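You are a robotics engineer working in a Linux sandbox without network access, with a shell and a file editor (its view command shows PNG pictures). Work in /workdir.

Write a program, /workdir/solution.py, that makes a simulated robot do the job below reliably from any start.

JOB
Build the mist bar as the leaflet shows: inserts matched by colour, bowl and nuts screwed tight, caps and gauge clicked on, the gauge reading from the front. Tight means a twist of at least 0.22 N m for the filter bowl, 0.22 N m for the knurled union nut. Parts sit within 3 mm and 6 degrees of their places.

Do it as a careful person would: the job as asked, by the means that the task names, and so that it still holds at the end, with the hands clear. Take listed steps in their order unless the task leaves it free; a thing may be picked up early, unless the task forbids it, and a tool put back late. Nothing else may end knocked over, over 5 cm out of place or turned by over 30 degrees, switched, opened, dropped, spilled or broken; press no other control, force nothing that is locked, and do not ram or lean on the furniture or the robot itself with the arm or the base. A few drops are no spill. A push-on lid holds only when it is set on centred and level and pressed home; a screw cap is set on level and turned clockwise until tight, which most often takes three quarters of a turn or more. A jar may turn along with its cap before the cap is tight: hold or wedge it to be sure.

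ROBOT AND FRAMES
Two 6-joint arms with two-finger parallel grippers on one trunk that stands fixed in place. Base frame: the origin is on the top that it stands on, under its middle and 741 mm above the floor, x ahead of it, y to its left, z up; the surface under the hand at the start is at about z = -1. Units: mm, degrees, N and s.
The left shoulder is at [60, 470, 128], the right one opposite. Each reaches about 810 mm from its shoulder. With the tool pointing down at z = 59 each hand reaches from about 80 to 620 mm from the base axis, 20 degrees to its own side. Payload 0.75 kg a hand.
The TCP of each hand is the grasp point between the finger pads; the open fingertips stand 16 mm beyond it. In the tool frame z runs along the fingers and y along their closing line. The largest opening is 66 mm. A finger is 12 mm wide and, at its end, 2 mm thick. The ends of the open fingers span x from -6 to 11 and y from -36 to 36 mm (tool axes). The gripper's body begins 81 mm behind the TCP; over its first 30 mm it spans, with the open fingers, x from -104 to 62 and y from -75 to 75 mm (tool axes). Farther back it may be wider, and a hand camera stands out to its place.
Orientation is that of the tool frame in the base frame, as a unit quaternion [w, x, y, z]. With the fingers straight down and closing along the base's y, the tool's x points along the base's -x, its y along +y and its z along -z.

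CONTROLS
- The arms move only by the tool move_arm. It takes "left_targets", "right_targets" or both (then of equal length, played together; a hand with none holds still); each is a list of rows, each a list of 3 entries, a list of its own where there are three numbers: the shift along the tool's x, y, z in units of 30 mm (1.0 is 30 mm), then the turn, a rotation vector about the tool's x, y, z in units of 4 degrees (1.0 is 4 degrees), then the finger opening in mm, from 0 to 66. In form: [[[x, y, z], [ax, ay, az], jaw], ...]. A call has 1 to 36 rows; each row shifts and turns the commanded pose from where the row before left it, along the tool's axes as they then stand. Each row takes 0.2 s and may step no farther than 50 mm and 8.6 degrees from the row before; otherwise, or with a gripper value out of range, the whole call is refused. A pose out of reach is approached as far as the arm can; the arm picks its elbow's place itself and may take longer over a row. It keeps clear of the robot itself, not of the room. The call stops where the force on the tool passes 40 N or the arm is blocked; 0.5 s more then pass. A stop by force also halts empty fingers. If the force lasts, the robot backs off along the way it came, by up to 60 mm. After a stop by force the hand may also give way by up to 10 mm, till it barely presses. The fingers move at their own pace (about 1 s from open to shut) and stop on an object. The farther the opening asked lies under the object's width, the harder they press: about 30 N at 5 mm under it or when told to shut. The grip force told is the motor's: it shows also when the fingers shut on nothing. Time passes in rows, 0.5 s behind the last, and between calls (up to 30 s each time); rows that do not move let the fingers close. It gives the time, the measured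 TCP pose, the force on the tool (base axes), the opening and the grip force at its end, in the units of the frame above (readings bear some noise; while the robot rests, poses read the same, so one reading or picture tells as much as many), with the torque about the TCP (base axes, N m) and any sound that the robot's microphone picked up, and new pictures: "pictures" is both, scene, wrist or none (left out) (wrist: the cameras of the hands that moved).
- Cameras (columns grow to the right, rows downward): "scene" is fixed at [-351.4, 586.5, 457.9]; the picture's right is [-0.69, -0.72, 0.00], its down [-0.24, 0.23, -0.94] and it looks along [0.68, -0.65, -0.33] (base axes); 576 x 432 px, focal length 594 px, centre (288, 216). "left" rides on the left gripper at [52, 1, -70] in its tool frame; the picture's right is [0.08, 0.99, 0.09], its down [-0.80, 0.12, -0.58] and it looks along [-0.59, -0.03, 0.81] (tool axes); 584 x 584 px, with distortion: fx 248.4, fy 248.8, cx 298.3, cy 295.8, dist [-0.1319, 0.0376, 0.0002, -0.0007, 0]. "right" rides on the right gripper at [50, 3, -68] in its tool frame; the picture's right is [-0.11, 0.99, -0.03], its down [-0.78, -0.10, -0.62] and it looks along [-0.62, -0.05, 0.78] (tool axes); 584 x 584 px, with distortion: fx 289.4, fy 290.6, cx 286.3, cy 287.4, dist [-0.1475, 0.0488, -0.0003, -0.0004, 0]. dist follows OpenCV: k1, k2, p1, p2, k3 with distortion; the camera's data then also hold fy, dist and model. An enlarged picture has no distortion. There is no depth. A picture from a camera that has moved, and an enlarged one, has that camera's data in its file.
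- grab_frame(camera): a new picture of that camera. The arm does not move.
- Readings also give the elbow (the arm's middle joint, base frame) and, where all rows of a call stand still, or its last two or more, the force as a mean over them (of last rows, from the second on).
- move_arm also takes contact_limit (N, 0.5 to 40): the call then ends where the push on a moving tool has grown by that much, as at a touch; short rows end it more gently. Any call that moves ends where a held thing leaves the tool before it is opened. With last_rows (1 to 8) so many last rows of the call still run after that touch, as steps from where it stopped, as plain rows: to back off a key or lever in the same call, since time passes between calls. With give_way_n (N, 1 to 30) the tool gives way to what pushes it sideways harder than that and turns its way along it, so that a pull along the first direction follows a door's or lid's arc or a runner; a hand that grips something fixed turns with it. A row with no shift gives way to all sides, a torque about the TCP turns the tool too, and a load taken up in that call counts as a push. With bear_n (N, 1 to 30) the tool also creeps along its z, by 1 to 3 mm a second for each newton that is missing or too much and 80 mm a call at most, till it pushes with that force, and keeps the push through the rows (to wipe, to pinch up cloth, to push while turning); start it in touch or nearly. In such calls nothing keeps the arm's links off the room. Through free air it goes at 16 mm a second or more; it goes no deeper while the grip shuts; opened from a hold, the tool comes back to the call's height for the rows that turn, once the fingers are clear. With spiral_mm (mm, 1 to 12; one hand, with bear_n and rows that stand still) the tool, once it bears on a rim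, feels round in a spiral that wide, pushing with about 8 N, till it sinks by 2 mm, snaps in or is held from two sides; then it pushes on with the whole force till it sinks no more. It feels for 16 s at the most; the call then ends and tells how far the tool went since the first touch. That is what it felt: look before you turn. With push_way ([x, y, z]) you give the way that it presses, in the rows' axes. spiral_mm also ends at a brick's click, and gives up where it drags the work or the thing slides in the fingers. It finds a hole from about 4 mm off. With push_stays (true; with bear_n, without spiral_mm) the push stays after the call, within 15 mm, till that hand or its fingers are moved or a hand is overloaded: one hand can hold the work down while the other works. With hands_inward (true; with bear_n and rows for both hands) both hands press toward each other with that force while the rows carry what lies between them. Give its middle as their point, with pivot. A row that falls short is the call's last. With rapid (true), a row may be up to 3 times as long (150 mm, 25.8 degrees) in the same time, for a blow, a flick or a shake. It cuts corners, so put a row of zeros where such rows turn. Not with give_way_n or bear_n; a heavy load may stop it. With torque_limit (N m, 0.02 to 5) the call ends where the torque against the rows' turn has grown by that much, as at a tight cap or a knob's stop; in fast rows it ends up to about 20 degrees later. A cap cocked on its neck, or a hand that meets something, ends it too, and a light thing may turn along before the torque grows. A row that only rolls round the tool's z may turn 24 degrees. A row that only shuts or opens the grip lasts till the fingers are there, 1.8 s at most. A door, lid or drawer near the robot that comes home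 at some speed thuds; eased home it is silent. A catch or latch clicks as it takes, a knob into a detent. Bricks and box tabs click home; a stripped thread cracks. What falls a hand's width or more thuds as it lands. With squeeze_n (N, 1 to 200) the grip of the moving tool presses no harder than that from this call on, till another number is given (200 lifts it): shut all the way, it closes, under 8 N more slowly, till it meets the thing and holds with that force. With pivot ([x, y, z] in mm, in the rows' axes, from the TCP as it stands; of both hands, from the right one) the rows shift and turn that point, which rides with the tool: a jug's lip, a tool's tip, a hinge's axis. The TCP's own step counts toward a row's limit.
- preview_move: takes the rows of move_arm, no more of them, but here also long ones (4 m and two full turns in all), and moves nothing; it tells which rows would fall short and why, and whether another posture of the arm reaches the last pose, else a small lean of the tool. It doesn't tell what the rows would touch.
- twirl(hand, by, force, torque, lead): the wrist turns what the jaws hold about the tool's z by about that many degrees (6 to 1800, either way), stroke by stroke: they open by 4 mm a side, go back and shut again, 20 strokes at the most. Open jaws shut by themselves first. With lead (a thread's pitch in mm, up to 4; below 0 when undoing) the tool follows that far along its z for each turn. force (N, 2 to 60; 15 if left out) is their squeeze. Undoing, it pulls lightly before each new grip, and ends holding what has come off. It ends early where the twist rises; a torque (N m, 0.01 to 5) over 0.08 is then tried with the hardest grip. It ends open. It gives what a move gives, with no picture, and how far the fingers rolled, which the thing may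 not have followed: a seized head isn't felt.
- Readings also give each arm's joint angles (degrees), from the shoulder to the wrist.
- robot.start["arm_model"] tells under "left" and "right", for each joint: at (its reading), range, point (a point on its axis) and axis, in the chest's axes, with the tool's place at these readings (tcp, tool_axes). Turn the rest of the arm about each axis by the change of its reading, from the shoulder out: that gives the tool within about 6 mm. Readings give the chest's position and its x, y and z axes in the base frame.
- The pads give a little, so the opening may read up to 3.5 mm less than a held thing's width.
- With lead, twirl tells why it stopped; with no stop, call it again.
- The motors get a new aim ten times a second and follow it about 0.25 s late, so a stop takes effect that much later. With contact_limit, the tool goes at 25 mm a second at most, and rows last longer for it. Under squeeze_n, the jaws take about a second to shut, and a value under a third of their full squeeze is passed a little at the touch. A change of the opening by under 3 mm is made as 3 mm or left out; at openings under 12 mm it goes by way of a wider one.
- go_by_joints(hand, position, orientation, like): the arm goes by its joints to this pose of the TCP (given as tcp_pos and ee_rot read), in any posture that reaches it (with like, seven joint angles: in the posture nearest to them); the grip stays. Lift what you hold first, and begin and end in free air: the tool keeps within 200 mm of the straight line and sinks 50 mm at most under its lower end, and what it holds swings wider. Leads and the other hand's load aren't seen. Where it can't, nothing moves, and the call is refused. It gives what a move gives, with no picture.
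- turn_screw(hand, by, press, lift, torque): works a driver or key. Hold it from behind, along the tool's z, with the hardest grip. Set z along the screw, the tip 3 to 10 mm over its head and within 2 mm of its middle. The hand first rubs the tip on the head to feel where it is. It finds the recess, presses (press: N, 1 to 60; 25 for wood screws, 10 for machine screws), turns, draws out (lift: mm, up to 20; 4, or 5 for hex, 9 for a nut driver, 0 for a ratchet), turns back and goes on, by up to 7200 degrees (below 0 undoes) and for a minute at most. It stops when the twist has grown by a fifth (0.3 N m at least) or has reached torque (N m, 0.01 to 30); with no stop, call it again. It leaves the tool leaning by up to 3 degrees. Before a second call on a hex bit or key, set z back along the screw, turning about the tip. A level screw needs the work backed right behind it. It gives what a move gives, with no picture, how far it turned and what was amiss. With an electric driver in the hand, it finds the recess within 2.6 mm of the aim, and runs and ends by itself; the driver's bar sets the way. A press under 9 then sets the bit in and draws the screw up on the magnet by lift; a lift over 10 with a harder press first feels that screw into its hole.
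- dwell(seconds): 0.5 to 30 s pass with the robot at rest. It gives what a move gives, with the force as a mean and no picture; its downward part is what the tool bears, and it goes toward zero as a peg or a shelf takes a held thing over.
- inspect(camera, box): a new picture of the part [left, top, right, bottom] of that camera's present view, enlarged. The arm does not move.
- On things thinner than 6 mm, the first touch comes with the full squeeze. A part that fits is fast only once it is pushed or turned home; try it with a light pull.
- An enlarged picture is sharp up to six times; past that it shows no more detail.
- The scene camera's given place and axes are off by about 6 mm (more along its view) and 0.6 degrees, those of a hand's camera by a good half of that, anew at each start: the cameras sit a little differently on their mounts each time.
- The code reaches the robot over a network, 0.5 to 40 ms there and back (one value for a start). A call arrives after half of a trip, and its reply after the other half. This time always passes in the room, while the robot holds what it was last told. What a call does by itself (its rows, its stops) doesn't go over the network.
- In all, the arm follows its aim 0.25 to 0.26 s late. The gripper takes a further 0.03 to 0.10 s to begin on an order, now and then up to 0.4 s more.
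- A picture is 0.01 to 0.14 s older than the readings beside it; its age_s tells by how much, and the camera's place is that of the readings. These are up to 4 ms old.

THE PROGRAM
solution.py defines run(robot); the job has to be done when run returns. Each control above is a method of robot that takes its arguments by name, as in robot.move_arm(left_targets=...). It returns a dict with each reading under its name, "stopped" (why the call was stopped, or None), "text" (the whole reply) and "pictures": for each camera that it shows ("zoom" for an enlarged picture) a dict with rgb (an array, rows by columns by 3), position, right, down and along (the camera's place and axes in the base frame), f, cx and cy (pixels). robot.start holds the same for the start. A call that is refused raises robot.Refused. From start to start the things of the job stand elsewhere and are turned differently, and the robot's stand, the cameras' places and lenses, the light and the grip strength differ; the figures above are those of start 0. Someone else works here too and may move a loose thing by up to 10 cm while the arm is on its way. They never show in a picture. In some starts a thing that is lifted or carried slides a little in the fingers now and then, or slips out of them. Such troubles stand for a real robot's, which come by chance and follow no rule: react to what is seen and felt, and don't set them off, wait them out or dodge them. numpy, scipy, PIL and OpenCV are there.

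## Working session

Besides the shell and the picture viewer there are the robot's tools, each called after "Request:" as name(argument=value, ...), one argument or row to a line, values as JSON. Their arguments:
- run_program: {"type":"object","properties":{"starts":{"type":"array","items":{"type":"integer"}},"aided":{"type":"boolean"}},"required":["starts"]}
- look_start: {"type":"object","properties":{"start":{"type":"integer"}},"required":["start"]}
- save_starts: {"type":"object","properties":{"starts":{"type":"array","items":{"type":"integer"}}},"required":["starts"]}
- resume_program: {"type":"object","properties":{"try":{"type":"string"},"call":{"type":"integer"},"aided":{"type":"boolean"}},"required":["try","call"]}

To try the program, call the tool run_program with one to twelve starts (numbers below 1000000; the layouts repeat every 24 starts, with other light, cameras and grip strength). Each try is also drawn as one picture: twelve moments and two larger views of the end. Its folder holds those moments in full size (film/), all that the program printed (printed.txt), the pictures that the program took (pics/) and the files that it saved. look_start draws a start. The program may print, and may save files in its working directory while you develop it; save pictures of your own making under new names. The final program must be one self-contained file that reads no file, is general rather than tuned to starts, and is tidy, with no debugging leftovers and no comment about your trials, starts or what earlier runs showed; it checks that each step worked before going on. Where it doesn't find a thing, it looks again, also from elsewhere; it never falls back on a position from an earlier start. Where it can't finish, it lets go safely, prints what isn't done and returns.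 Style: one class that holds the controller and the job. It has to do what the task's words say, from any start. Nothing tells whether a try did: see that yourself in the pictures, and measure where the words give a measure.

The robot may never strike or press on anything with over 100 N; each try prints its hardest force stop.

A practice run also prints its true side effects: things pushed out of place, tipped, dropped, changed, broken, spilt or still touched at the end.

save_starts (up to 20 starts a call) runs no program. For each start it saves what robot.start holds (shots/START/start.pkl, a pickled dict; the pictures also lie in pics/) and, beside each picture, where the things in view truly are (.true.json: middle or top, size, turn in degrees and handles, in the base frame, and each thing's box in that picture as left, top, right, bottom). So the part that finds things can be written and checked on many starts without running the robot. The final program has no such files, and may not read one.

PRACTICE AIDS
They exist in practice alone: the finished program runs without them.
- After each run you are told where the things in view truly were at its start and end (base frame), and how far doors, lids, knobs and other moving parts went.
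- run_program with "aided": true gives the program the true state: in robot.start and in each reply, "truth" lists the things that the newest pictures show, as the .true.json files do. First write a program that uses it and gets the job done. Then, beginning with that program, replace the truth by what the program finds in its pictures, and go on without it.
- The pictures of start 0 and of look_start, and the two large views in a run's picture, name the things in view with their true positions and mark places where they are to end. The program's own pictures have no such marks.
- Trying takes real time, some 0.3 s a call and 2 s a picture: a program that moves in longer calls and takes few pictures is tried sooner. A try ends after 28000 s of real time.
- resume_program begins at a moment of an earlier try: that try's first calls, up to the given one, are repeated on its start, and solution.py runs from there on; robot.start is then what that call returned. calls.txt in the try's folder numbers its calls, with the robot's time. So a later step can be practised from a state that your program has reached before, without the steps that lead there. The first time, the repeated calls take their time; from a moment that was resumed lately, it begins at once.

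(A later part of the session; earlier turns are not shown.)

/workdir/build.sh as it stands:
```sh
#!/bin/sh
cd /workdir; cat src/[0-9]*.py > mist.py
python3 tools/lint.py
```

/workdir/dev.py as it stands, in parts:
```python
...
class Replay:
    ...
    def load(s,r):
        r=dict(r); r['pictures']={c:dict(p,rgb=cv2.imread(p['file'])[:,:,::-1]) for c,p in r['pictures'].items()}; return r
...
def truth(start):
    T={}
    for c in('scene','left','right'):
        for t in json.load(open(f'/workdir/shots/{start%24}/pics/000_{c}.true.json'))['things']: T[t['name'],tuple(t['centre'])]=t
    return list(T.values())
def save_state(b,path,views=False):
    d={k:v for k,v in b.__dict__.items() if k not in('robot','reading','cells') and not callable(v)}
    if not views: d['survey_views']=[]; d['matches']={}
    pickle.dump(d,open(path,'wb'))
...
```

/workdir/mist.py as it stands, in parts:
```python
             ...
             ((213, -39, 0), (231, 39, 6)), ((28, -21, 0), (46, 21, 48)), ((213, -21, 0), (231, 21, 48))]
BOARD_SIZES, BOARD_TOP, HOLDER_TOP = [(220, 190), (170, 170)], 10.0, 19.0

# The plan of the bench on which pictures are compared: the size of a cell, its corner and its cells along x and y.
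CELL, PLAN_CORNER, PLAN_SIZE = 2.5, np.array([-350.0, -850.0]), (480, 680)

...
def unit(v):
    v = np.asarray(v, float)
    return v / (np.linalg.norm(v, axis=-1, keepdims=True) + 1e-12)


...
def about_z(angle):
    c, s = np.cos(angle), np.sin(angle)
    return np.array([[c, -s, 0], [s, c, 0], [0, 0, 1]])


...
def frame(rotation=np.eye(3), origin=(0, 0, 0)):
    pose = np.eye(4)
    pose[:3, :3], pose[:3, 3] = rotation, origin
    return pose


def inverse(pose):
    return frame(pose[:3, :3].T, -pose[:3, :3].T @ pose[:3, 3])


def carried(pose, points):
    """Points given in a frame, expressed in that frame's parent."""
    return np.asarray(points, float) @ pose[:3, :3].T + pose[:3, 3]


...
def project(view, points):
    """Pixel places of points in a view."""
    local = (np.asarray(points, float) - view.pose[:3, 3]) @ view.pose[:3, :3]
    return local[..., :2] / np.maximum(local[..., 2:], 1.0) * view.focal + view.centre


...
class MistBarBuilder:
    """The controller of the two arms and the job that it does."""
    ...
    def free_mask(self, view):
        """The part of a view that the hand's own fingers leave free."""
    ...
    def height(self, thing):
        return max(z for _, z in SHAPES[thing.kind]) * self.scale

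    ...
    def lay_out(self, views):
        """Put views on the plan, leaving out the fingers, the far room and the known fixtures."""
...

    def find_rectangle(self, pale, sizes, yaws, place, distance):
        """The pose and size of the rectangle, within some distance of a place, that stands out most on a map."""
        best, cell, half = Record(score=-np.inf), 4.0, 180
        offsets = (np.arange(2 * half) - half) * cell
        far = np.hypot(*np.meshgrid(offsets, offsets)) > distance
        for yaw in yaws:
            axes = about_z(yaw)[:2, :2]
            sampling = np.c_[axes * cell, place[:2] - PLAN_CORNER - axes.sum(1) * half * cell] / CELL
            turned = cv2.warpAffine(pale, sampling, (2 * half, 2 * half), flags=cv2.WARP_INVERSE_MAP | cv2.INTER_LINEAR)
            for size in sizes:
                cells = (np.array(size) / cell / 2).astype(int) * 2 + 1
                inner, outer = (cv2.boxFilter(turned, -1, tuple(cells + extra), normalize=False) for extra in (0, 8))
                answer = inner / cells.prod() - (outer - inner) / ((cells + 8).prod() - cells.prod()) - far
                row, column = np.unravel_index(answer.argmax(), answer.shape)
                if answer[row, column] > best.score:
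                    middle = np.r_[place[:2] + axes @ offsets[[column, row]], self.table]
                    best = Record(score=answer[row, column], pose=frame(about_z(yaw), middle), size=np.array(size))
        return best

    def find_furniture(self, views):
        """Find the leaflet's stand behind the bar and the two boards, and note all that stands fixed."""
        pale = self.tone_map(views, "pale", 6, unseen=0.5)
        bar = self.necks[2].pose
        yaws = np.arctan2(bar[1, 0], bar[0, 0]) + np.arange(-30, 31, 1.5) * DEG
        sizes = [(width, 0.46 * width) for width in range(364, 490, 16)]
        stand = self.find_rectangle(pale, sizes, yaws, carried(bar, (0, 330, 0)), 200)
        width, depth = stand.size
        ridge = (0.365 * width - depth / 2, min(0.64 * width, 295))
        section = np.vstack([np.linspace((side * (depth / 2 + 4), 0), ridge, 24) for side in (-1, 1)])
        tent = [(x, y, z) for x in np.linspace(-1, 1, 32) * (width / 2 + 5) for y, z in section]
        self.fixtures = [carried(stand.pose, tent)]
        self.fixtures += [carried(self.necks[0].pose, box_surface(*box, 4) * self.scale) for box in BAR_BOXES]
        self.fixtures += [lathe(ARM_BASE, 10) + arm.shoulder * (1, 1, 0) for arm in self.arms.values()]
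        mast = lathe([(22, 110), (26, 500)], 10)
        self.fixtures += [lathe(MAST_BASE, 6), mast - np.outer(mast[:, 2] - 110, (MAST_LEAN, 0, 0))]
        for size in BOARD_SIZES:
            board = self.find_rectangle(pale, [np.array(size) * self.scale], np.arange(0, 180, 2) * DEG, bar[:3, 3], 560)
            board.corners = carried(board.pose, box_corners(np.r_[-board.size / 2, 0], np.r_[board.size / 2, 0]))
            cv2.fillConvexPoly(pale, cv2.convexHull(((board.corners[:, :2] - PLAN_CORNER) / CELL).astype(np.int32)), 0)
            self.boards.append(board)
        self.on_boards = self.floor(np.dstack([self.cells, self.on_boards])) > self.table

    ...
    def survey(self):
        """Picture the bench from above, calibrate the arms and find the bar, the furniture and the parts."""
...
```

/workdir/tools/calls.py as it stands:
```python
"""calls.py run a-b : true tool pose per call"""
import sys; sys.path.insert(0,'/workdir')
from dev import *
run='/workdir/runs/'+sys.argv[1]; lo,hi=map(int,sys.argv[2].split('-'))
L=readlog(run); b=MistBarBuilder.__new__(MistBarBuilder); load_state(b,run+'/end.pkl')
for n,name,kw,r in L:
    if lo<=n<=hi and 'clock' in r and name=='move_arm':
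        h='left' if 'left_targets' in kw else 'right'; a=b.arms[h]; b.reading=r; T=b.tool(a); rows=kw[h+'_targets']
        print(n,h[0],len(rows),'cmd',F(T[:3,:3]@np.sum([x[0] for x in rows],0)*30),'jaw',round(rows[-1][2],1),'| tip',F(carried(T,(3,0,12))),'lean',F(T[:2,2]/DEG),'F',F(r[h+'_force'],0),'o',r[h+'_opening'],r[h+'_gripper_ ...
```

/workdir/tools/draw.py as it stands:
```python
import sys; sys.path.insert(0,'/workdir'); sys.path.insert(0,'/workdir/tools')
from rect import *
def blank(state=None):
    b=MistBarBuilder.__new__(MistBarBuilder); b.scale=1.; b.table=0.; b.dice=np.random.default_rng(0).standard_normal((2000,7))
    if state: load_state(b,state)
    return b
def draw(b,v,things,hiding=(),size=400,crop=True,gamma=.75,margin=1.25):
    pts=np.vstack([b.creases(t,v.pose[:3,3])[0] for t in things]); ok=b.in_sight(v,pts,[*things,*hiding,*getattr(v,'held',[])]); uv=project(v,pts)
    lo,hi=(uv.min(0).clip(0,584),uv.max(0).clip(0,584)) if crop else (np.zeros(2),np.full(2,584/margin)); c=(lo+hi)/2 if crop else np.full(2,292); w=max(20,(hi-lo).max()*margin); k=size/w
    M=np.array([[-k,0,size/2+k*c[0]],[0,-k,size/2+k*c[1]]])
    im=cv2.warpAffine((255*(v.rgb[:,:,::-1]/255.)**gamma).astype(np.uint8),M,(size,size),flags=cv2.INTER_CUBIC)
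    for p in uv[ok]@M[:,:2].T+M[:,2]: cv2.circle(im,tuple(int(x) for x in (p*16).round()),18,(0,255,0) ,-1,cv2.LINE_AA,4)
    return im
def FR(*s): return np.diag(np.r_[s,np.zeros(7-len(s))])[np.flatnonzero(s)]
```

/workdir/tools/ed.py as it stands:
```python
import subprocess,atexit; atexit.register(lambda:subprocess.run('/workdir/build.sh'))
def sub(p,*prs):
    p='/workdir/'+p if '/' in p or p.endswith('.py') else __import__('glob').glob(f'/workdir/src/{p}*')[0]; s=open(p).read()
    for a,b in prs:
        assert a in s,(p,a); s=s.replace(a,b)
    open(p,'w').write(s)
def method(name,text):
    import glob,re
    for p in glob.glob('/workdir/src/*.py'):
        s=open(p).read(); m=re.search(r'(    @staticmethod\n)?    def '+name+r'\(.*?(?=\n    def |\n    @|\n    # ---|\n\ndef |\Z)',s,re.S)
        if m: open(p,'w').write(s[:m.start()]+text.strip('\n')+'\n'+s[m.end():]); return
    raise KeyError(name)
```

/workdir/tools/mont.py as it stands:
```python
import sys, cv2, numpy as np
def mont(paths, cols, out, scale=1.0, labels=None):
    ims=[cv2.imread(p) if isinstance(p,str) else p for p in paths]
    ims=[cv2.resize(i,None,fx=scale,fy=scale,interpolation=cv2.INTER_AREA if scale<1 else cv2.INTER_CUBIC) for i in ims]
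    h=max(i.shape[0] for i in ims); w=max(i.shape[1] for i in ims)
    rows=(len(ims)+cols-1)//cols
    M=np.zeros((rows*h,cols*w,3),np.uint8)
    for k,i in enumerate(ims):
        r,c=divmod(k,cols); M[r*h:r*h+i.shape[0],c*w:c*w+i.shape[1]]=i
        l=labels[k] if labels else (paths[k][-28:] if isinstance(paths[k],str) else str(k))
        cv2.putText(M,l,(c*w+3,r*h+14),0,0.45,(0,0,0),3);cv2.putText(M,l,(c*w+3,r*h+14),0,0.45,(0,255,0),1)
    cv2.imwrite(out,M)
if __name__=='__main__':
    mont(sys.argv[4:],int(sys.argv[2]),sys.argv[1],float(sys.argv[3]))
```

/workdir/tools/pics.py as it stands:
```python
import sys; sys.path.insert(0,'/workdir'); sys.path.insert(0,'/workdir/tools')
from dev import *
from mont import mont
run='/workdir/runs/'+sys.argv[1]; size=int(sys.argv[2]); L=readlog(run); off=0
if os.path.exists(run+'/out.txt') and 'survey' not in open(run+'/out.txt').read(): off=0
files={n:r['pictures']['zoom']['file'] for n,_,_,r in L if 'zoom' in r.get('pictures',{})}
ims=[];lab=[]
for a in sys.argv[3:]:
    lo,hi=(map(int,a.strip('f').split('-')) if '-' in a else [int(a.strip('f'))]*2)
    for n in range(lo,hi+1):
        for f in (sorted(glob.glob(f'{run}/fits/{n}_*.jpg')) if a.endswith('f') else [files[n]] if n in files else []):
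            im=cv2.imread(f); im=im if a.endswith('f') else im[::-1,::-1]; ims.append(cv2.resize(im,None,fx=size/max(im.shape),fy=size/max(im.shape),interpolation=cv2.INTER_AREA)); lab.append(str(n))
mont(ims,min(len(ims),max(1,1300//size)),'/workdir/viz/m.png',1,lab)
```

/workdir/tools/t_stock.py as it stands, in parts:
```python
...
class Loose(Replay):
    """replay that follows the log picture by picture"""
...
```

View /workdir/viz/m2.png

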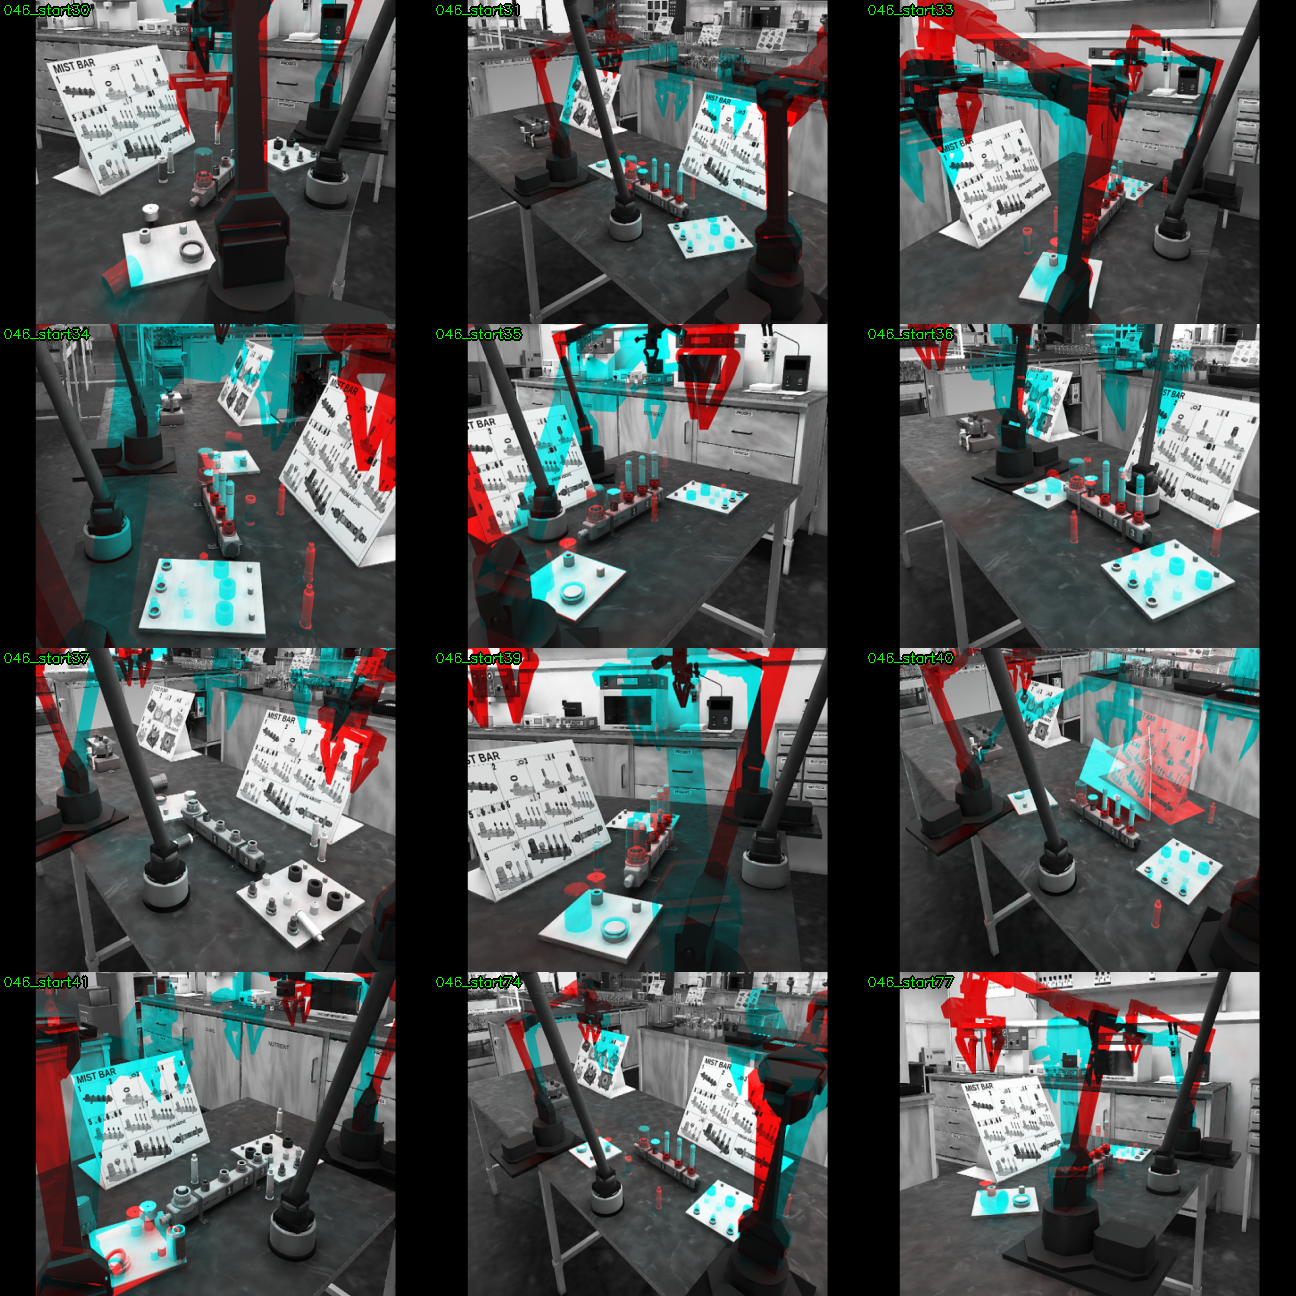

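View /workdir/viz/m.png

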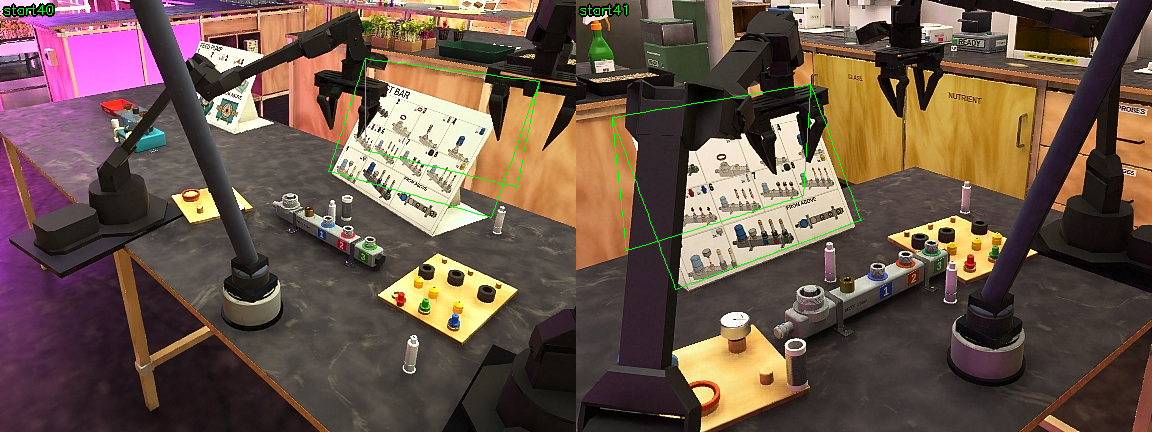

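```bash
cd /workdir
cat tools/label.py | head -30; cat src/20_shape.py | sed -n 1,85p; ls runs/*/survey.pkl; ls -d runs/0[1-4]*/ | tr '\n' ' '
```

```text
import sys; sys.path.insert(0,'/workdir/tools')
from draw import *
KIND={'filter seal':'seal','filter screen':'screen','flow insert':'insert','riser tube':'riser','filter bowl':'bowl','pressure gauge':'gauge','knurled union nut':'nut','mist cap':'cap'}
STARTS=(0,1,3,11,12,13,14,18,19,22)
def best_views(b,p,n=4):
    V=[v for v in b.survey_views if b.in_sight(v,cube(p,20)).all()]
    return sorted(V,key=lambda v:np.linalg.norm(v.pose[:3,3]-p))[:n]
if __name__=='__main__':
  for n in map(int,sys.argv[1:]):
    b=blank(f'/workdir/state/v{n}.pkl'); T=[t for t in truth(n) if t['name'] in KIND]
    b.scale=np.mean([max(t['size'])/70 for t in T if t['name']=='riser tube']); out=[]
    for t in T:
        k=KIND[t['name']]; V=best_views(b,t['centre']); res=[]
        for yaw in (range(0,360,20) if t['tilt']>5 else [0]):
            th=Record(kind=k,pose=frame(about_z(yaw*DEG)@about_y(t['tilt']*DEG))); th.pose[:3,3]=t['centre']-b.middle(th)
            sc=b.fit([th],V,FR(6,6,3,0,0,.15*(t['tilt']>5)),(12,4,2)); res.append((sc,yaw,th))
        sc,_,th=max(res); th.score=sc; th.true=np.array(t['centre']); th.nv=len(V); out.append(th)
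    E=np.array([b.middle(t)-t.true for t in out]); m=np.median(E,0)
    print(n,round(b.scale,3),m,' '.join(f"{t.kind[:3]}{t.score:.2f}"+('!' if np.linalg.norm(e-m)>5 else '')+(f'[{t.nv}]' if t.nv<4 else '') for t,e in zip(out,E)))
    pickle.dump((b.scale,out),open(f'/workdir/state/lab{n}.pkl','wb'))


@lru_cache(None)
def distance_map(kind):
    """Signed distance from a shape's surface, by height (from -20) and radius, eight cells to the mm."""
    solid = np.zeros((960, 400), np.uint8)
    cv2.fillPoly(solid, [((np.array(SHAPES[kind]) + (0, 20)) * 8).round().astype(np.int32)], 1)
    return (cv2.distanceTransform(1 - solid, cv2.DIST_L2, 5) - cv2.distanceTransform(solid, cv2.DIST_L2, 5)) / 8


def circle(radius, height, angles):
    return np.stack(np.broadcast_arrays(radius * np.cos(angles), radius * np.sin(angles), height), -1)


def box_corners(low, high):
    return np.array(list(product(*zip(low, high))), float)


def box_surface(low, high, spacing):
    marks = [np.linspace(a, b, int((b - a) / spacing) + 2) for a, b in zip(low, high)]
    points = np.stack(np.meshgrid(*marks), -1).reshape(-1, 3)
    return points[((points == low) | (points == high)).any(1)]


def lathe(profile, spacing):
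    """Points on the surface that a profile of radii and heights sweeps."""
    corners = np.array(profile, float)
    marks = np.vstack([np.linspace(a, b, int(np.linalg.norm(b - a) / spacing) + 2)[1:]
                       for a, b in zip(corners[:-1], corners[1:])])
    return np.vstack([circle(r, z, np.linspace(0, 2 * np.pi, int(6.3 * r / spacing) + 2)[1:]) for r, z in marks])


@lru_cache(None)
def skin(kind):
    return lathe(SHAPES[kind] + SHAPES[kind][:1], 4.5)


def finger_corners(jaw, side):
    """The corners of each section of a finger, in the tool frame."""
    return np.array([[(x, side * (jaw / 2 + y), z) for x in (back - 0.5, front + 0.5) for y in (inner, outer)]
                     for z, back, front, inner, outer in FINGER])


def tone_of(tone, rgb):
    """How well, from 0 to 1, each pixel of a plan shows a tone. The later tones count against the surroundings."""
    red, green, blue = cv2.split(rgb.astype(np.float32))

    def standing_out(values, size):
        return cv2.morphologyEx(cv2.blur(values, (2, 2)), cv2.MORPH_TOPHAT, np.ones((size, size), np.uint8))

    measure, low, high = {
        "red": (lambda: (red - green - 0.6 * np.abs(green - blue)) / (red + 40), 0.13, 0.3),
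        "green": (lambda: (green - np.maximum(red, blue)) / (green + 40), 0.06, 0.22),
        "blue": (lambda: (np.minimum(blue, 2 * green) - red) / (blue + 40), 0.17, 0.36),
        "pale": (lambda: red, 125, 170),
        "white": (lambda: standing_out(np.log(np.minimum(blue, 1.2 * red) + 20), 21), 0.25, 0.65),
        "yellow": (lambda: standing_out(np.minimum(red, green) - blue - np.maximum(0, red - green), 13), 10, 50),
        "dark": (lambda: standing_out(-np.log(np.maximum(np.maximum(red, green), blue) + 20), 21), 0.1, 0.8),
        "dot": (lambda: cv2.dilate(standing_out(-np.minimum(red, green), 5), np.ones((3, 3))), 12, 60),
    }[tone]
    return np.clip((measure() - low) / (high - low), 0, 1)


def stencil(kind, scale, tilt, yaw):
    """A filter that answers to a part's shape on the plan: its inside less the band around it."""
    radii, heights = np.array(SHAPES[kind]).T * scale
    x, y = np.meshgrid(*[np.arange(-22, 23) * CELL] * 2)
    if abs(np.cos(tilt)) > 0.5:
        outside = np.hypot(x, y) - radii.max()
        if radii.min() > 0:
            outside = np.maximum(outside, radii.min() - 1 - np.hypot(x, y))
        inside = outside < 0
    else:
        along, across = x * np.cos(yaw) + y * np.sin(yaw), y * np.cos(yaw) - x * np.sin(yaw)
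        outside = np.maximum(np.abs(along) - heights.max() / 2, np.abs(across) - 0.9 * radii.max())
        inside = (outside < 0) & (np.abs(along) >= (21 * scale if kind == "screen" else 0))
    band = (outside > 2) & (outside < 10)
    return (inside / inside.sum() - 0.8 * band / band.sum()).astype(np.float32)


def peaks(values, count, least):
    """Rows and columns of the highest local peaks."""
    rows, columns = np.nonzero((values >= cv2.dilate(values, np.ones((13, 13)))) & (values > least))
    order = np.argsort(-values[rows, columns])[:count]
    return list(zip(rows[order], columns[order]))
runs/043_start25/survey.pkl
runs/043_start26/survey.pkl
runs/043_start27/survey.pkl
runs/043_start28/survey.pkl
runs/043_start29/survey.pkl
runs/043_start38/survey.pkl
runs/010_start0/ runs/010_start11/ runs/010_start12/ runs/011_start0/ runs/012_start0/ runs/013_start0/ runs/014_start0/ runs/015_start0/ runs/016_start0/ runs/017_start0/ runs/018_start0/ runs/019_start0/ runs/020_start0/ runs/021_start0/ runs/022_start0/ runs/023_start0/ runs/024_start0/ runs/025_start0/ runs/026_start0/ runs/027_start0/ runs/028_start0/ runs/029_start0/ runs/030_start1/ runs/030_start13/ runs/030_start14/ runs/030_start18/ runs/030_start19/ runs/030_start22/ runs/030_start3/ runs/031_start0/ runs/031_start15/ runs/032_start0/ runs/033_start0/ runs/034_start1/ runs/034_start12/ runs/034_start13/ runs/034_start14/ runs/034_start3/ runs/034_start8/ runs/035_start8/ runs/036_start8/ runs/037_start8/ runs/038_start25/ runs/038_start27/ runs/038_start32/ runs/038_start38/ runs/039_start25/ runs/039_start27/ runs/039_start32/ runs/039_start38/ runs/040_start32/ runs/041_start32/ runs/042_start32/ runs/043_start25/ runs/043_start26/ runs/043_start27/ runs/043_start28/ runs/043_start29/ runs/043_start38/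 runs/044_start28/ runs/045_start50/ runs/045_start53/ runs/046_start30/ runs/046_start31/ runs/046_start33/ runs/046_start34/ runs/046_start35/ runs/046_start36/ runs/046_start37/ runs/046_start39/ runs/046_start40/ runs/046_start41/ runs/046_start74/ runs/046_start77/ 
```

```bash
cd /workdir && cat > tools/t_face.py <<'EOF'
import sys; sys.path.insert(0,'/workdir/tools')
from label import *
from mont import mont
ims=[];lab=[]
for run in sorted(glob.glob('/workdir/runs/04[36]_*')+glob.glob('/workdir/runs/034_*')):
    S=sorted(glob.glob(run+'/s[0-9]*.pkl'),key=lambda f:int(f.split('/s')[-1][:-4]))
    if not S: continue
    b=MistBarBuilder.__new__(MistBarBuilder); b.__dict__.update(pickle.load(open(S[0],'rb')))
    bar=b.necks[2].pose; L=carried(inverse(bar),b.landmarks); L=L[(L[:,2]>15)&(L[:,2]<300)&(L[:,1]>40)&(L[:,1]<600)&(np.abs(L[:,0])<500)]
    best=(0,)
    for yaw in np.arange(-40,40,.5)*DEG:
        P_=L@about_z(yaw); f=P_[:,1]-P_[:,2]/np.tan(60*DEG); n=(np.abs(f[:,None]-f)<3).sum(1)
        if n.max()>best[0]: best=(n.max(),yaw,f[n.argmax()],P_[np.abs(f-f[n.argmax()])<3])
    n,yaw,foot,I=best
    T=carried(inverse(bar),b.fixtures[0]).reshape(32,48,3); d=T[-1,0]-T[0,0]; T=T@about_z(yaw)
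    print(run[-11:],int(run.split('start')[1])%24,len(L),n,f'yaw {yaw/DEG:.1f} foot {foot:.0f} x {I[:,0].min():.0f}..{I[:,0].max():.0f} z {I[:,2].max():.0f} | old yaw {np.arctan2(d[1],d[0])/DEG:.1f} foot {T[0,0,1]:.0f},{T[-1,0,1]:.0f} x {T[0,0,0]:.0f}..{T[-1,0,0]:.0f} top {T[...,2].max():.0f} scale {b.scale:.2f}')
EOF
python3 tools/t_face.py
```

```text
/034_start1 1 8 6 yaw -9.5 foot 115 x -137..43 z 150 | old yaw -9.0 foot 104,108 x -360..78 top 273 scale 1.06
034_start12 12 18 14 yaw -6.5 foot 213 x -203..72 z 77 | old yaw -6.0 foot 208,212 x -291..195 top 293 scale 0.98
034_start13 13 275 265 yaw 0.5 foot 254 x -207..173 z 186 | old yaw 0.0 foot 251,247 x -281..205 top 294 scale 1.04
034_start14 14 221 214 yaw 3.0 foot 231 x -189..215 z 171 | old yaw 3.0 foot 228,228 x -214..256 top 292 scale 1.04
/034_start3 3 211 193 yaw 1.5 foot 249 x -169..182 z 173 | old yaw 1.5 foot 244,244 x -194..276 top 294 scale 1.03
/034_start8 8 151 136 yaw 2.5 foot 240 x -117..219 z 199 | old yaw 3.0 foot 234,238 x -156..314 top 293 scale 1.03
043_start25 1 12 7 yaw -11.5 foot 114 x -75..1 z 56 | old yaw -9.0 foot 96,115 x -363..74 top 273 scale 1.06
043_start26 2 137 136 yaw -3.0 foot 218 x -147..276 z 192 | old yaw -3.0 foot 216,216 x -176..310 top 294 scale 0.95
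043_start27 3 115 106 yaw 2.0 foot 249 x -168..136 z 185 | old yaw 3.0 foot 240,249 x -210..276 top 295 scale 1.04
043_start28 4 63 58 yaw 0.5 foot 253 x -145..221 z 108 | old yaw -0.0 foot 250,246 x -225..245 top 293 scale 1.07
043_start29 5 230 220 yaw 0.0 foot 234 x -195..209 z 207 | old yaw 0.0 foot 233,233 x -235..251 top 294 scale 1.08
043_start38 14 230 219 yaw 2.5 foot 232 x -192..213 z 257 | old yaw 3.0 foot 226,230 x -216..254 top 293 scale 1.04
046_start30 6 122 114 yaw -5.0 foot 235 x -219..185 z 154 | old yaw -4.5 foot 229,233 x -243..211 top 283 scale 0.96
046_start31 7 178 175 yaw -2.0 foot 259 x -126..256 z 195 | old yaw -1.5 foot 251,255 x -170..316 top 293 scale 0.99
046_start33 9 140 135 yaw 0.5 foot 266 x -270..61 z 174 | old yaw 1.5 foot 258,265 x -327..111 top 273 scale 1.03
046_start34 10 109 103 yaw 1.5 foot 242 x -168..220 z 173 | old yaw 1.5 foot 240,240 x -190..264 top 283 scale 1.00
046_start35 11 26 25 yaw -0.5 foot 199 x -315..52 z 126 | old yaw -0.0 foot 192,196 x -345..77 top 261 scale 1.03
046_start36 12 34 31 yaw -6.0 foot 214 x -207..74 z 132 | old yaw -6.0 foot 210,210 x -273..197 top 293 scale 0.98
046_start39 15 163 158 yaw -14.5 foot 170 x -228..37 z 214 | old yaw -15.0 foot 167,163 x -351..55 top 251 scale 1.01
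046_start40 16 189 184 yaw -12.5 foot 206 x -286..82 z 155 | old yaw 10.5 foot 247,430 x -347..86 top 294 scale 0.93
046_start41 17 173 165 yaw 2.0 foot 247 x -199..170 z 218 | old yaw 1.5 foot 245,242 x -232..206 top 273 scale 1.07
046_start74 2 136 134 yaw -3.5 foot 218 x -148..180 z 188 | old yaw -3.0 foot 215,219 x -178..308 top 294 scale 0.95
046_start77 5 171 164 yaw 0.0 foot 234 x -190..213 z 167 | old yaw -0.0 foot 232,232 x -215..255 top 294 scale 1.07
```

```bash
cd /workdir && df -h /workdir /tmp | tail -2; python3 - <<'EOF'
import sys; sys.path.insert(0,'/workdir/tools')
from ed import *
method('find_rectangle','''
    def find_rectangle(self, pale, sizes, yaws, place, distance, face=np.zeros((0, 3))):
        """The pose and size of the rectangle, within some distance of a place, that stands out most on a map,
        and from whose front edge a sloping face would run through most of these points."""
        best, cell, half = Record(score=-np.inf), 4.0, 180
        offsets = (np.arange(2 * half) - half) * cell
        far = np.hypot(*np.meshgrid(offsets, offsets)) > distance
        for yaw in yaws:
            axes = about_z(yaw)[:2, :2]
            sampling = np.c_[axes * cell, place[:2] - PLAN_CORNER - axes.sum(1) * half * cell] / CELL
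            turned = cv2.warpAffine(pale, sampling, (2 * half, 2 * half), flags=cv2.WARP_INVERSE_MAP | cv2.INTER_LINEAR)
            x, y, z = ((face - place) @ about_z(yaw)).T
            feet = np.histogram2d(y - z * LEAFLET_SLOPE, x, np.r_[offsets, half * cell] - cell / 2)[0] / (len(face) + 6)
            for size in sizes:
                cells = (np.array(size) / cell / 2).astype(int) * 2 + 1
                inner, outer = (cv2.boxFilter(turned, -1, tuple(cells + extra), normalize=False) for extra in (0, 8))
                answer = inner / cells.prod() - (outer - inner) / ((cells + 8).prod() - cells.prod()) - 2 * far
                answer += np.roll(cv2.boxFilter(feet, -1, (cells[0], 3), normalize=False), cells[1] // 2, 0)
                row, column = np.unravel_index(answer.argmax(), answer.shape)
                if answer[row, column] > best.score:
                    middle = np.r_[place[:2] + axes @ offsets[[column, row]], self.table]
                    best = Record(score=answer[row, column], pose=frame(about_z(yaw), middle), size=np.array(size))
        return best
''')
sub('60',("        stand = self.find_rectangle(pale, sizes, yaws, carried(bar, (0, 330, 0)), 200)\n",
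"""        x, y, z = carried(inverse(bar), self.landmarks).T
        face = self.landmarks[(np.abs(x) < 450) & (y > 60) & (z > 15)]
        stand = self.find_rectangle(pale, sizes, yaws, carried(bar, (0, 330, 0)), 240, face)
"""),("ridge = (0.365 * width - depth / 2, min(0.64 * width, 295))","ridge = np.array([LEAFLET_SLOPE, 1]) * min(0.64 * width, 295) - (depth / 2, 0)"))
sub('07',("BOARD_SIZES, BOARD_TOP, HOLDER_TOP = [(220, 190), (170, 170)], 10.0, 19.0\n","BOARD_SIZES, BOARD_TOP, HOLDER_TOP = [(220, 190), (170, 170)], 10.0, 19.0\n# How far the leaflet leans back for each mm of its height.\nLEAFLET_SLOPE = 0.577\n"))
EOF
cat > tools/t_face.py <<'EOF'
import sys; sys.path.insert(0,'/workdir/tools')
from t_stock import *
from mont import mont
class Stop(BaseException): pass
def barred(run):
    f=f'/tmp/bar_{run}.pkl'
    if not os.path.exists(f):
        b=MistBarBuilder(Loose('/workdir/runs/'+run))
        def stop(v): raise Stop
        b.find_furniture=stop
        try: b.survey()
        except Stop: pass
        for v in b.survey_views: v.tones={}; v.codes=v.plan=v.covers=v.open=None
        b.matches={}; save_state(b,f,views=True)
    b=blank(f); b.on_boards=np.zeros(PLAN_SIZE[::-1],bool); b.lay_out(b.survey_views); return b
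if __name__=='__main__':
  ims=[];lab=[]
  for run in [r.split('/')[-1] for a in sys.argv[1:] for r in sorted(glob.glob(f'/workdir/runs/{a}' if '_' in a else f'/workdir/runs/{a}_*'))]:
    b=barred(run); b.find_furniture(b.survey_views); T=b.fixtures[0].reshape(32,48,3); ex=unit(T[-1,0]-T[0,0]); ey=np.cross(UP,ex); o=(T[0,0]+T[-1,0])/2+4*ey; w=np.linalg.norm(T[-1,0]-T[0,0])
    X,Z=np.meshgrid(np.arange(-320,320,2.),np.arange(330,-30,-2.)); G=o+X[...,None]*ex+Z[...,None]*(UP+ey*.577); S=[]
    for v in b.survey_views:
        px=project(v,G.reshape(-1,3)).reshape(*X.shape,2).astype(np.float32); ok=(cv2.remap(b.free_mask(v),px,None,0)>0)&(carried(inverse(v.pose),G)[...,2]>10)
        S.append(np.where(ok[...,None],cv2.remap(v.rgb,px,None,1),np.nan))
    im=np.ascontiguousarray(np.nan_to_num(np.nanmean(S,0)).astype(np.uint8)[...,::-1]); cv2.rectangle(im,(int(160-w/4),165),(int(160+w/4),int(165-(T[...,2].max()-b.table)/2)),(0,255,0),1)
    ims.append(im); lab.append(f'{run[-7:]} {w:.0f}')
  mont(ims,4,'/workdir/viz/m.png',1,lab)
EOF
python3 -W ignore tools/t_face.py 046 043 034_start1 034_start12 034_start8 030_start18 030_start19 030_start22
```

```text
/dev/vda        252G  7.3G   74G   9% /
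/dev/vda        252G  7.3G   74G   9% /Traceback (most recent call last):
  File "/workdir/tools/t_face.py", line 19, in <module>
    b=barred(run); b.find_furniture(b.survey_views); T=b.fixtures[0].reshape(32,48,3); ex=unit(T[-1,0]-T[0,0]); ey=np.cross(UP,ex); o=(T[0,0]+T[-1,0])/2+4*ey; w=np.linalg.norm(T[-1,0]-T[0,0])
  File "/workdir/tools/t_face.py", line 11, in barred
    try: b.survey()
         ~~~~~~~~^^
  File "/workdir/mist.py", line 1052, in survey
    self.swing(arm, [self.parking(arm)])
    ~~~~~~~~~~^^^^^^^^^^^^^^^^^^^^^^^^^^
  File "/workdir/mist.py", line 477, in swing
    self.follow(arm, self.paced(arm, corners, speed) + [goals[-1]])
    ~~~~~~~~~~~^^^^^^^^^^^^^^^^^^^^^^^^^^^^^^^^^^^^^^^^^^^^^^^^^^^^
  File "/workdir/mist.py", line 489, in follow
    stopped = aims and self.play(arm, aims, **options)
                       ~~~~~~~~~^^^^^^^^^^^^^^^^^^^^^^
  File "/workdir/mist.py", line 440, in play
    stopped = self.call("move_arm", **{arm.name + "_targets": rows[first:first + 36]}, **options)["stopped"]
              ~~~~~~~~~^^^^^^^^^^^^^^^^^^^^^^^^^^^^^^^^^^^^^^^^^^^^^^^^^^^^^^^^^^^^^^^^^^^^^^^^^^
  File "/workdir/mist.py", line 407, in call
    reply = getattr(self.robot, control)(**arguments)
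  File "/workdir/tools/t_stock.py", line 13, in f
    while s.L[k][1]!='inspect': k+=1
          ~~~^^^
IndexError: list index out of range
```

View /workdir/viz/m.png

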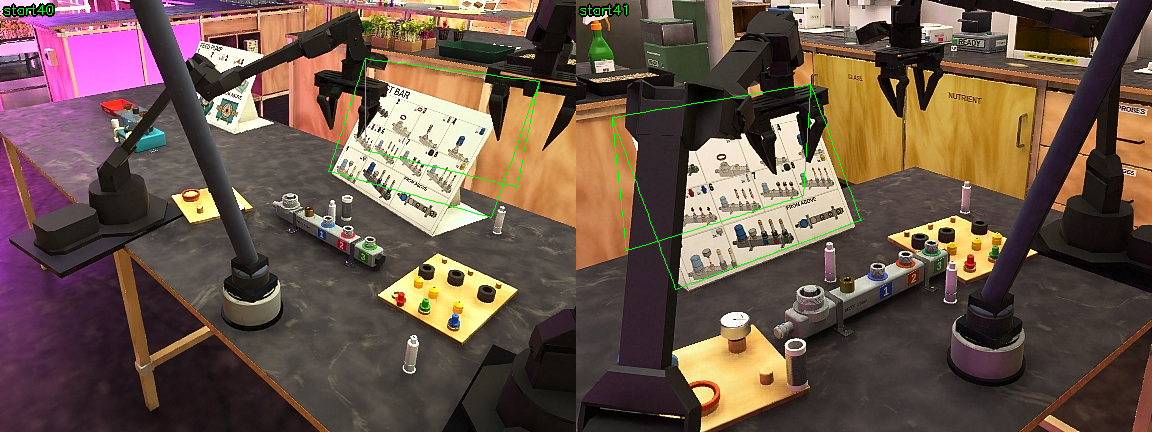

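```bash
cd /workdir && sed -i "s/while s.L\[k\]\[1\]!='inspect': k+=1/k=min(k,len(s.L)-1)\n            while k<len(s.L)-1 and s.L[k][1]!='inspect': k+=1/" tools/t_stock.py && rm viz/m.png; python3 -W ignore tools/t_face.py 046 043 034_start1 034_start12 034_start8 030_start18 030_start19 030_start22 2>&1 | tail -3
```

```text
(no output)
```

View /workdir/viz/m.png

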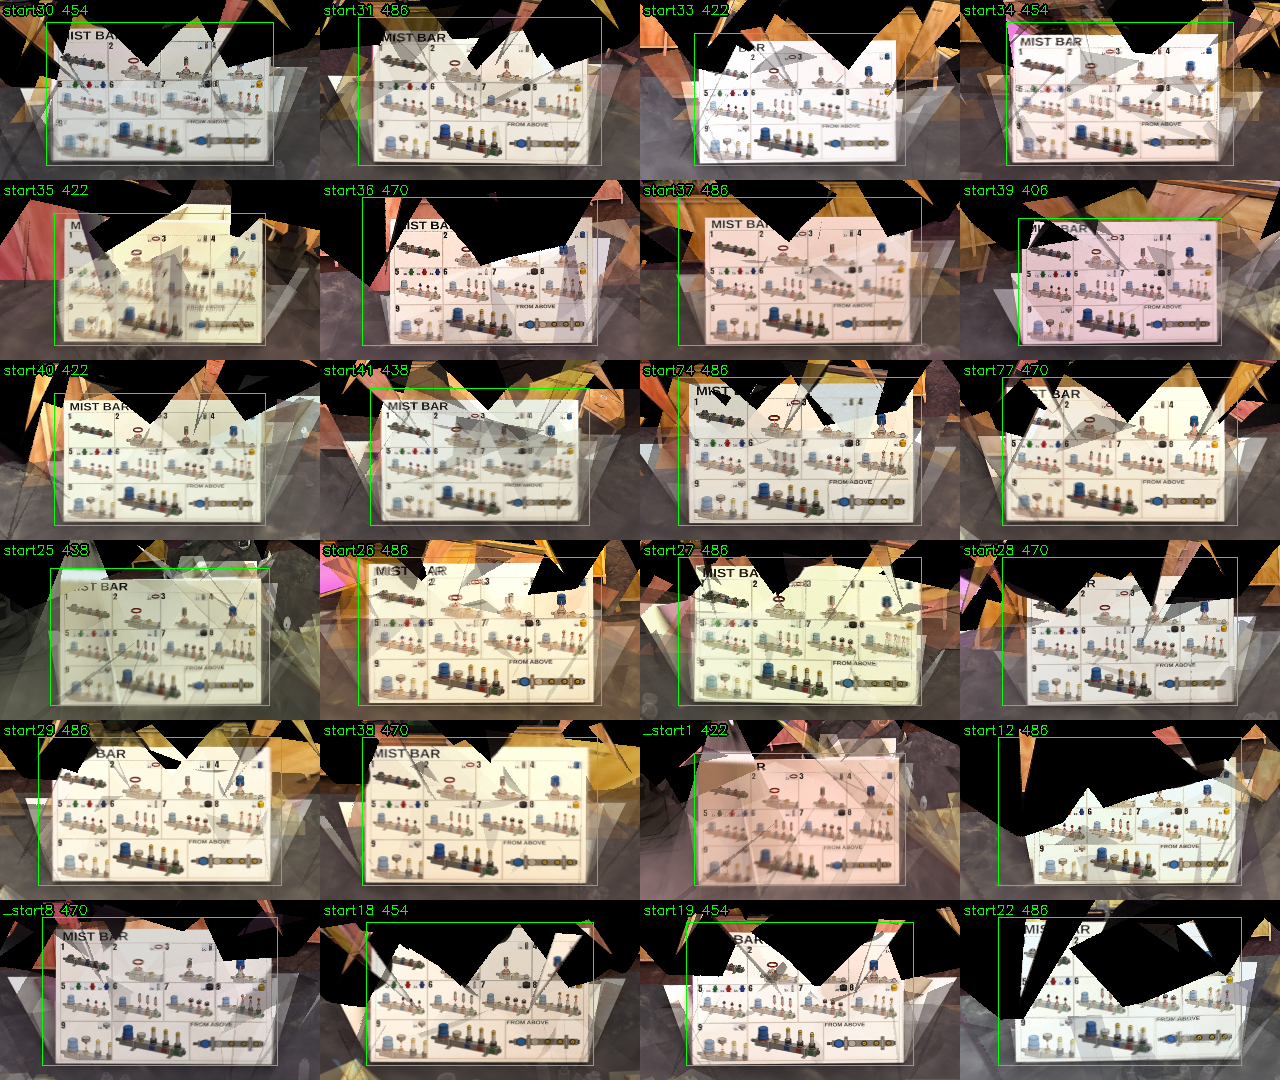

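```bash
cd /workdir && head -32 runs/046_start41/out.txt | cut -c1-170; python3 tools/calls.py 046_start41 62-105; python3 tools/pics.py 046_start41 260 57 63 72 74 90 95 99 114 224;  python3 -c "
from dev import *
for t in truth(17): print(t['name'],t.get('centre'),t.get('size'),t.get('turn',t.get('yaw')),t.get('tilt'))" | grep -v -E "cap|insert|union|riser"
```

```text
61 stock 16 missing [] ['bowl 303,354,31 t93']
61 survey scale 1.070 table -4.4 necks 239.3,124.9,-3.6 221.7,-144.7,-3.6 ['blue', 'red', 'green'] 180s
61 STEP seal 0 180s
61   plan left 60 392,312,-4 9s
64   locate bowl 0.56 d 1.0,0.8,0.6 r 0.2,0.7 at 335.5,360.0,33.6 
64   locate bowl 0.29 d 3.5,1.1,10.6 r 0.0,10.9 at 280.5,348.3,20.0 
68   shut -1.0 33.0
70   grip bowl 0.63 d 0.5,-0.1,0.0 r 0.0,0.2 at 336.4,360.3,78.1 #0 [0.63,0.63,0.63]
72   grip bowl 0.50 d 1.1,-0.1,-3.1 r 0.5,16.1 at 399.2,321.1,33.2 #2 [0.08,0.43,0.50]
78   unsettled set_down 1.7,-0.9,2.5 -0.3,0.0,0.5 F 11,3,15
86   press 8.4/15 7.4/14 7.3/14 4.1/14 3.5/19 1.2/21 1.1/22 0.8/26 0.1/9 xy -0.8,-0.6
88   plan left 0  0s
90   locate seal 0.06 d -2.0,-10.1,0.3 r 0.0,0.0 at 205.0,328.9,16.0 
90 SETBACK RuntimeError("the seal isn't where it was seen")
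91 recovered []
91 STEP seal 0 379s
97 stock 1 missing [] ['seal 223,315,21 t0']
97   plan left 0  0s
99   locate seal 0.69 d 0.0,0.1,0.3 r 0.0,0.0 at 222.7,315.2,16.2 
103   shut -0.2 16.7
104   ! stopped in row 9 (left hand): the held thing left the tool; the commanded pose is now the  None
104 SETBACK RuntimeError('the seal slipped out of the fingers')
106 recovered []
106 STEP seal 0 400s
114   confirm seal 0.31 d 0.0,0.0,0.0 r 0.0,0.0 at 229.4,324.9,17.0 #0 [0.31,0.28,0.28 0.28] NO
114 stock 1 missing ['seal'] []
122   confirm seal 0.30 d 0.0,0.0,0.0 r 0.0,0.0 at 228.0,323.8,13.4 #0 [0.30,0.28,0.26 0.29] NO
122 stock 1 missing ['seal'] []
130   confirm seal 0.30 d 0.0,0.0,0.0 r 0.0,0.0 at 228.6,324.0,16.5 #0 [0.30,0.27,0.27 0.28] NO
130 stock 1 missing ['seal'] []
138   confirm seal 0.27 d 0.0,0.0,0.0 r 0.0,0.0 at 228.7,323.9,7.2 #4 [0.27,0.27,0.26 0.27] NO
138 stock 1 missing ['seal'] []
62 r 11 cmd -63.9,-103.9,129.8 jaw 66.0 | tip 315.6,-470.6,323.9 lean -0.3,0.6 F 0,1,-4 o 65.7 0.1  
63 l 28 cmd -54.6,58.7,-247.0 jaw 66.0 | tip 293.6,353.4,82.3 lean 30.8,6.4 F 6,-6,-2 o 65.9 0.1  
65 l 3 cmd 0.0,0.0,0.0 jaw 66.0 | tip 293.6,353.4,82.3 lean 30.8,6.4 F 6,-7,-1 o 65.9 0.1  
66 l 6 cmd 2.4,-2.9,-34.8 jaw 66.0 | tip 296.4,352.0,51.8 lean 31.3,7.1 F 1,-1,6 o 65.9 0.0  
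67 l 7 cmd 0.2,-1.9,-23.1 jaw 66.0 | tip 295.6,351.3,27.9 lean 31.2,6.7 F -0,-2,5 o 65.9 0.0  
68 l 1 cmd 0.0,0.0,0.0 jaw 0.0 | tip 295.8,351.3,27.8 lean 31.2,6.7 F -1,-0,5 o 46.9 33.0  
69 l 9 cmd 3.5,-1.4,53.2 jaw 0.0 | tip 296.1,351.7,72.1 lean 31.1,6.8 F 1,-0,-9 o 46.9 33.2  
71 l 21 cmd 87.4,-30.2,44.4 jaw 0.0 | tip 389.7,308.8,72.8 lean -32.1,-37.9 F -10,0,1 o 46.9 32.9  
73 l 7 cmd 0.5,-2.1,-29.3 jaw 0.0 | tip 391.8,308.6,48.4 lean -32.8,-45.3 F -10,1,10 o 46.9 32.9  
74 l 1 cmd -2.8,-1.5,-4.1 jaw 0.0 | tip 391.6,308.7,48.4 lean -32.8,-45.2 F 3,3,13 o 46.9 32.9  
75 l 1 cmd -2.2,-0.0,-2.0 jaw 0.0 | tip 391.6,308.7,48.4 lean -32.8,-45.2 F 4,2,14 o 46.9 33.4  
76 l 1 cmd -0.4,0.1,-1.3 jaw 0.0 | tip 391.5,308.5,48.4 lean -32.8,-45.2 F 3,3,14 o 46.9 32.8  
77 l 1 cmd -0.4,0.1,-1.3 jaw 0.0 | tip 391.4,308.4,47.8 lean -32.8,-45.2 F 11,3,16 o 46.9 32.8  
78 l 1 cmd -0.4,0.2,-1.1 jaw 0.0 | tip 391.4,308.4,46.5 lean -32.7,-45.2 F 11,3,15 o 46.8 32.7  
79 l 2 cmd 0.7,0.4,-0.6 jaw 0.0 | tip 391.1,309.0,45.4 lean -32.8,-45.0 F 2,2,14 o 46.8 33.0  
80 l 2 cmd -0.4,0.0,-1.0 jaw 0.0 | tip 391.0,309.2,45.3 lean -32.9,-45.0 F 1,2,14 o 46.8 32.9  
81 l 2 cmd -0.3,0.2,-2.6 jaw 0.0 | tip 389.7,310.4,42.0 lean -33.2,-44.6 F 1,4,14 o 46.8 33.2  
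82 l 2 cmd 0.2,-0.5,-3.1 jaw 0.0 | tip 389.7,310.0,41.4 lean -33.2,-44.6 F 1,3,19 o 46.9 32.1  
83 l 2 cmd -0.2,0.1,-3.1 jaw 0.0 | tip 388.9,309.3,39.2 lean -33.3,-44.6 F -2,3,21 o 46.8 32.3  
84 l 2 cmd 0.4,-0.1,-1.5 jaw 0.0 | tip 388.9,309.2,39.1 lean -33.3,-44.6 F -3,3,22 o 46.8 32.4  
85 l 2 cmd -0.2,0.2,-2.5 jaw 0.0 | tip 388.8,308.8,38.8 lean -33.5,-44.5 F -8,3,26 o 46.8 32.8  
86 l 3 cmd 1.9,0.6,15.7 jaw 0.0 | tip 388.8,308.6,38.1 lean -33.5,-44.5 F 6,1,9 o 46.8 32.4  
87 l 3 cmd 0.0,0.0,0.0 jaw 55.8 | tip 386.8,309.4,34.9 lean -34.0,-43.8 F 4,1,0 o 55.7 0.1  
88 l 10 cmd -6.3,0.9,50.5 jaw 55.8 | tip 383.2,311.0,75.2 lean -34.5,-43.3 F 7,0,-5 o 55.7 0.2  
89 l 26 cmd -54.4,-64.9,-160.2 jaw 35.2 | tip 223.7,356.9,74.7 lean 0.3,0.6 F 0,0,5 o 35.7 0.1  
91 l 11 cmd 0.1,0.3,67.1 jaw 35.2 | tip 222.2,356.5,132.5 lean 0.2,0.7 F 2,-0,-6 o 35.7 0.0  
92 l 8 cmd 62.7,29.0,69.4 jaw 66.0 | tip 271.1,376.4,219.4 lean -21.2,-6.6 F -8,1,-4 o 65.7 0.1  
94 l 8 cmd -104.1,-2.6,-35.8 jaw 66.0 | tip 165.2,367.6,225.1 lean 4.7,-4.3 F 4,-4,6 o 65.7 0.1  
96 l 8 cmd -2.6,-112.6,-21.7 jaw 66.0 | tip 160.5,262.5,218.5 lean 6.3,21.6 F -2,7,-4 o 65.7 0.1  
98 l 9 cmd 63.2,36.9,-158.0 jaw 35.2 | tip 236.6,331.6,81.4 lean -0.2,-0.1 F 6,-6,1 o 35.7 0.0  
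100 l 3 cmd 0.0,0.0,0.0 jaw 14.2 | tip 236.5,332.0,81.1 lean -0.2,-0.2 F 7,-6,0 o 14.7 0.0  
101 l 6 cmd 2.0,-1.0,-49.2 jaw 14.2 | tip 238.5,332.7,36.3 lean 0.0,-0.2 F 0,-1,5 o 14.7 0.1  
102 l 5 cmd -0.5,-1.6,-11.8 jaw 14.2 | tip 238.6,332.2,24.9 lean 0.1,-0.2 F -0,0,8 o 14.7 0.0  
103 l 1 cmd 0.0,0.0,0.0 jaw 0.0 | tip 237.4,330.8,24.8 lean 0.0,-0.3 F -5,-1,12 o 5.0 16.7  
104 l 9 cmd 3.7,-1.6,54.4 jaw 0.0 | tip 239.4,332.0,69.1 lean 0.0,-0.1 F -1,0,1 o 0.0 26.2  stopped in row 9 (left hand): the held thing left the tool; 
105 l 3 cmd 0.0,0.0,0.0 jaw 14.0 | tip 239.4,332.0,69.1 lean 0.0,-0.1 F -1,0,0 o 14.0 0.1  
filter seal [198.0, 341.0, 18.0] [52.0, 52.0, 9.0] 122.0 0
filter screen [141.0, 229.0, 35.0] [27.0, 25.0, 64.0] -72.0 0
filter bowl [290.0, 358.0, 29.0] [52.0, 52.0, 64.0] -168.0 93
pressure gauge [266.0, 238.0, 32.0] [43.0, 43.0, 41.0] -2.0 0
leaflet [564.0, -5.0, 117.0] [394.0, 181.0, 249.0] -92.0 0
```

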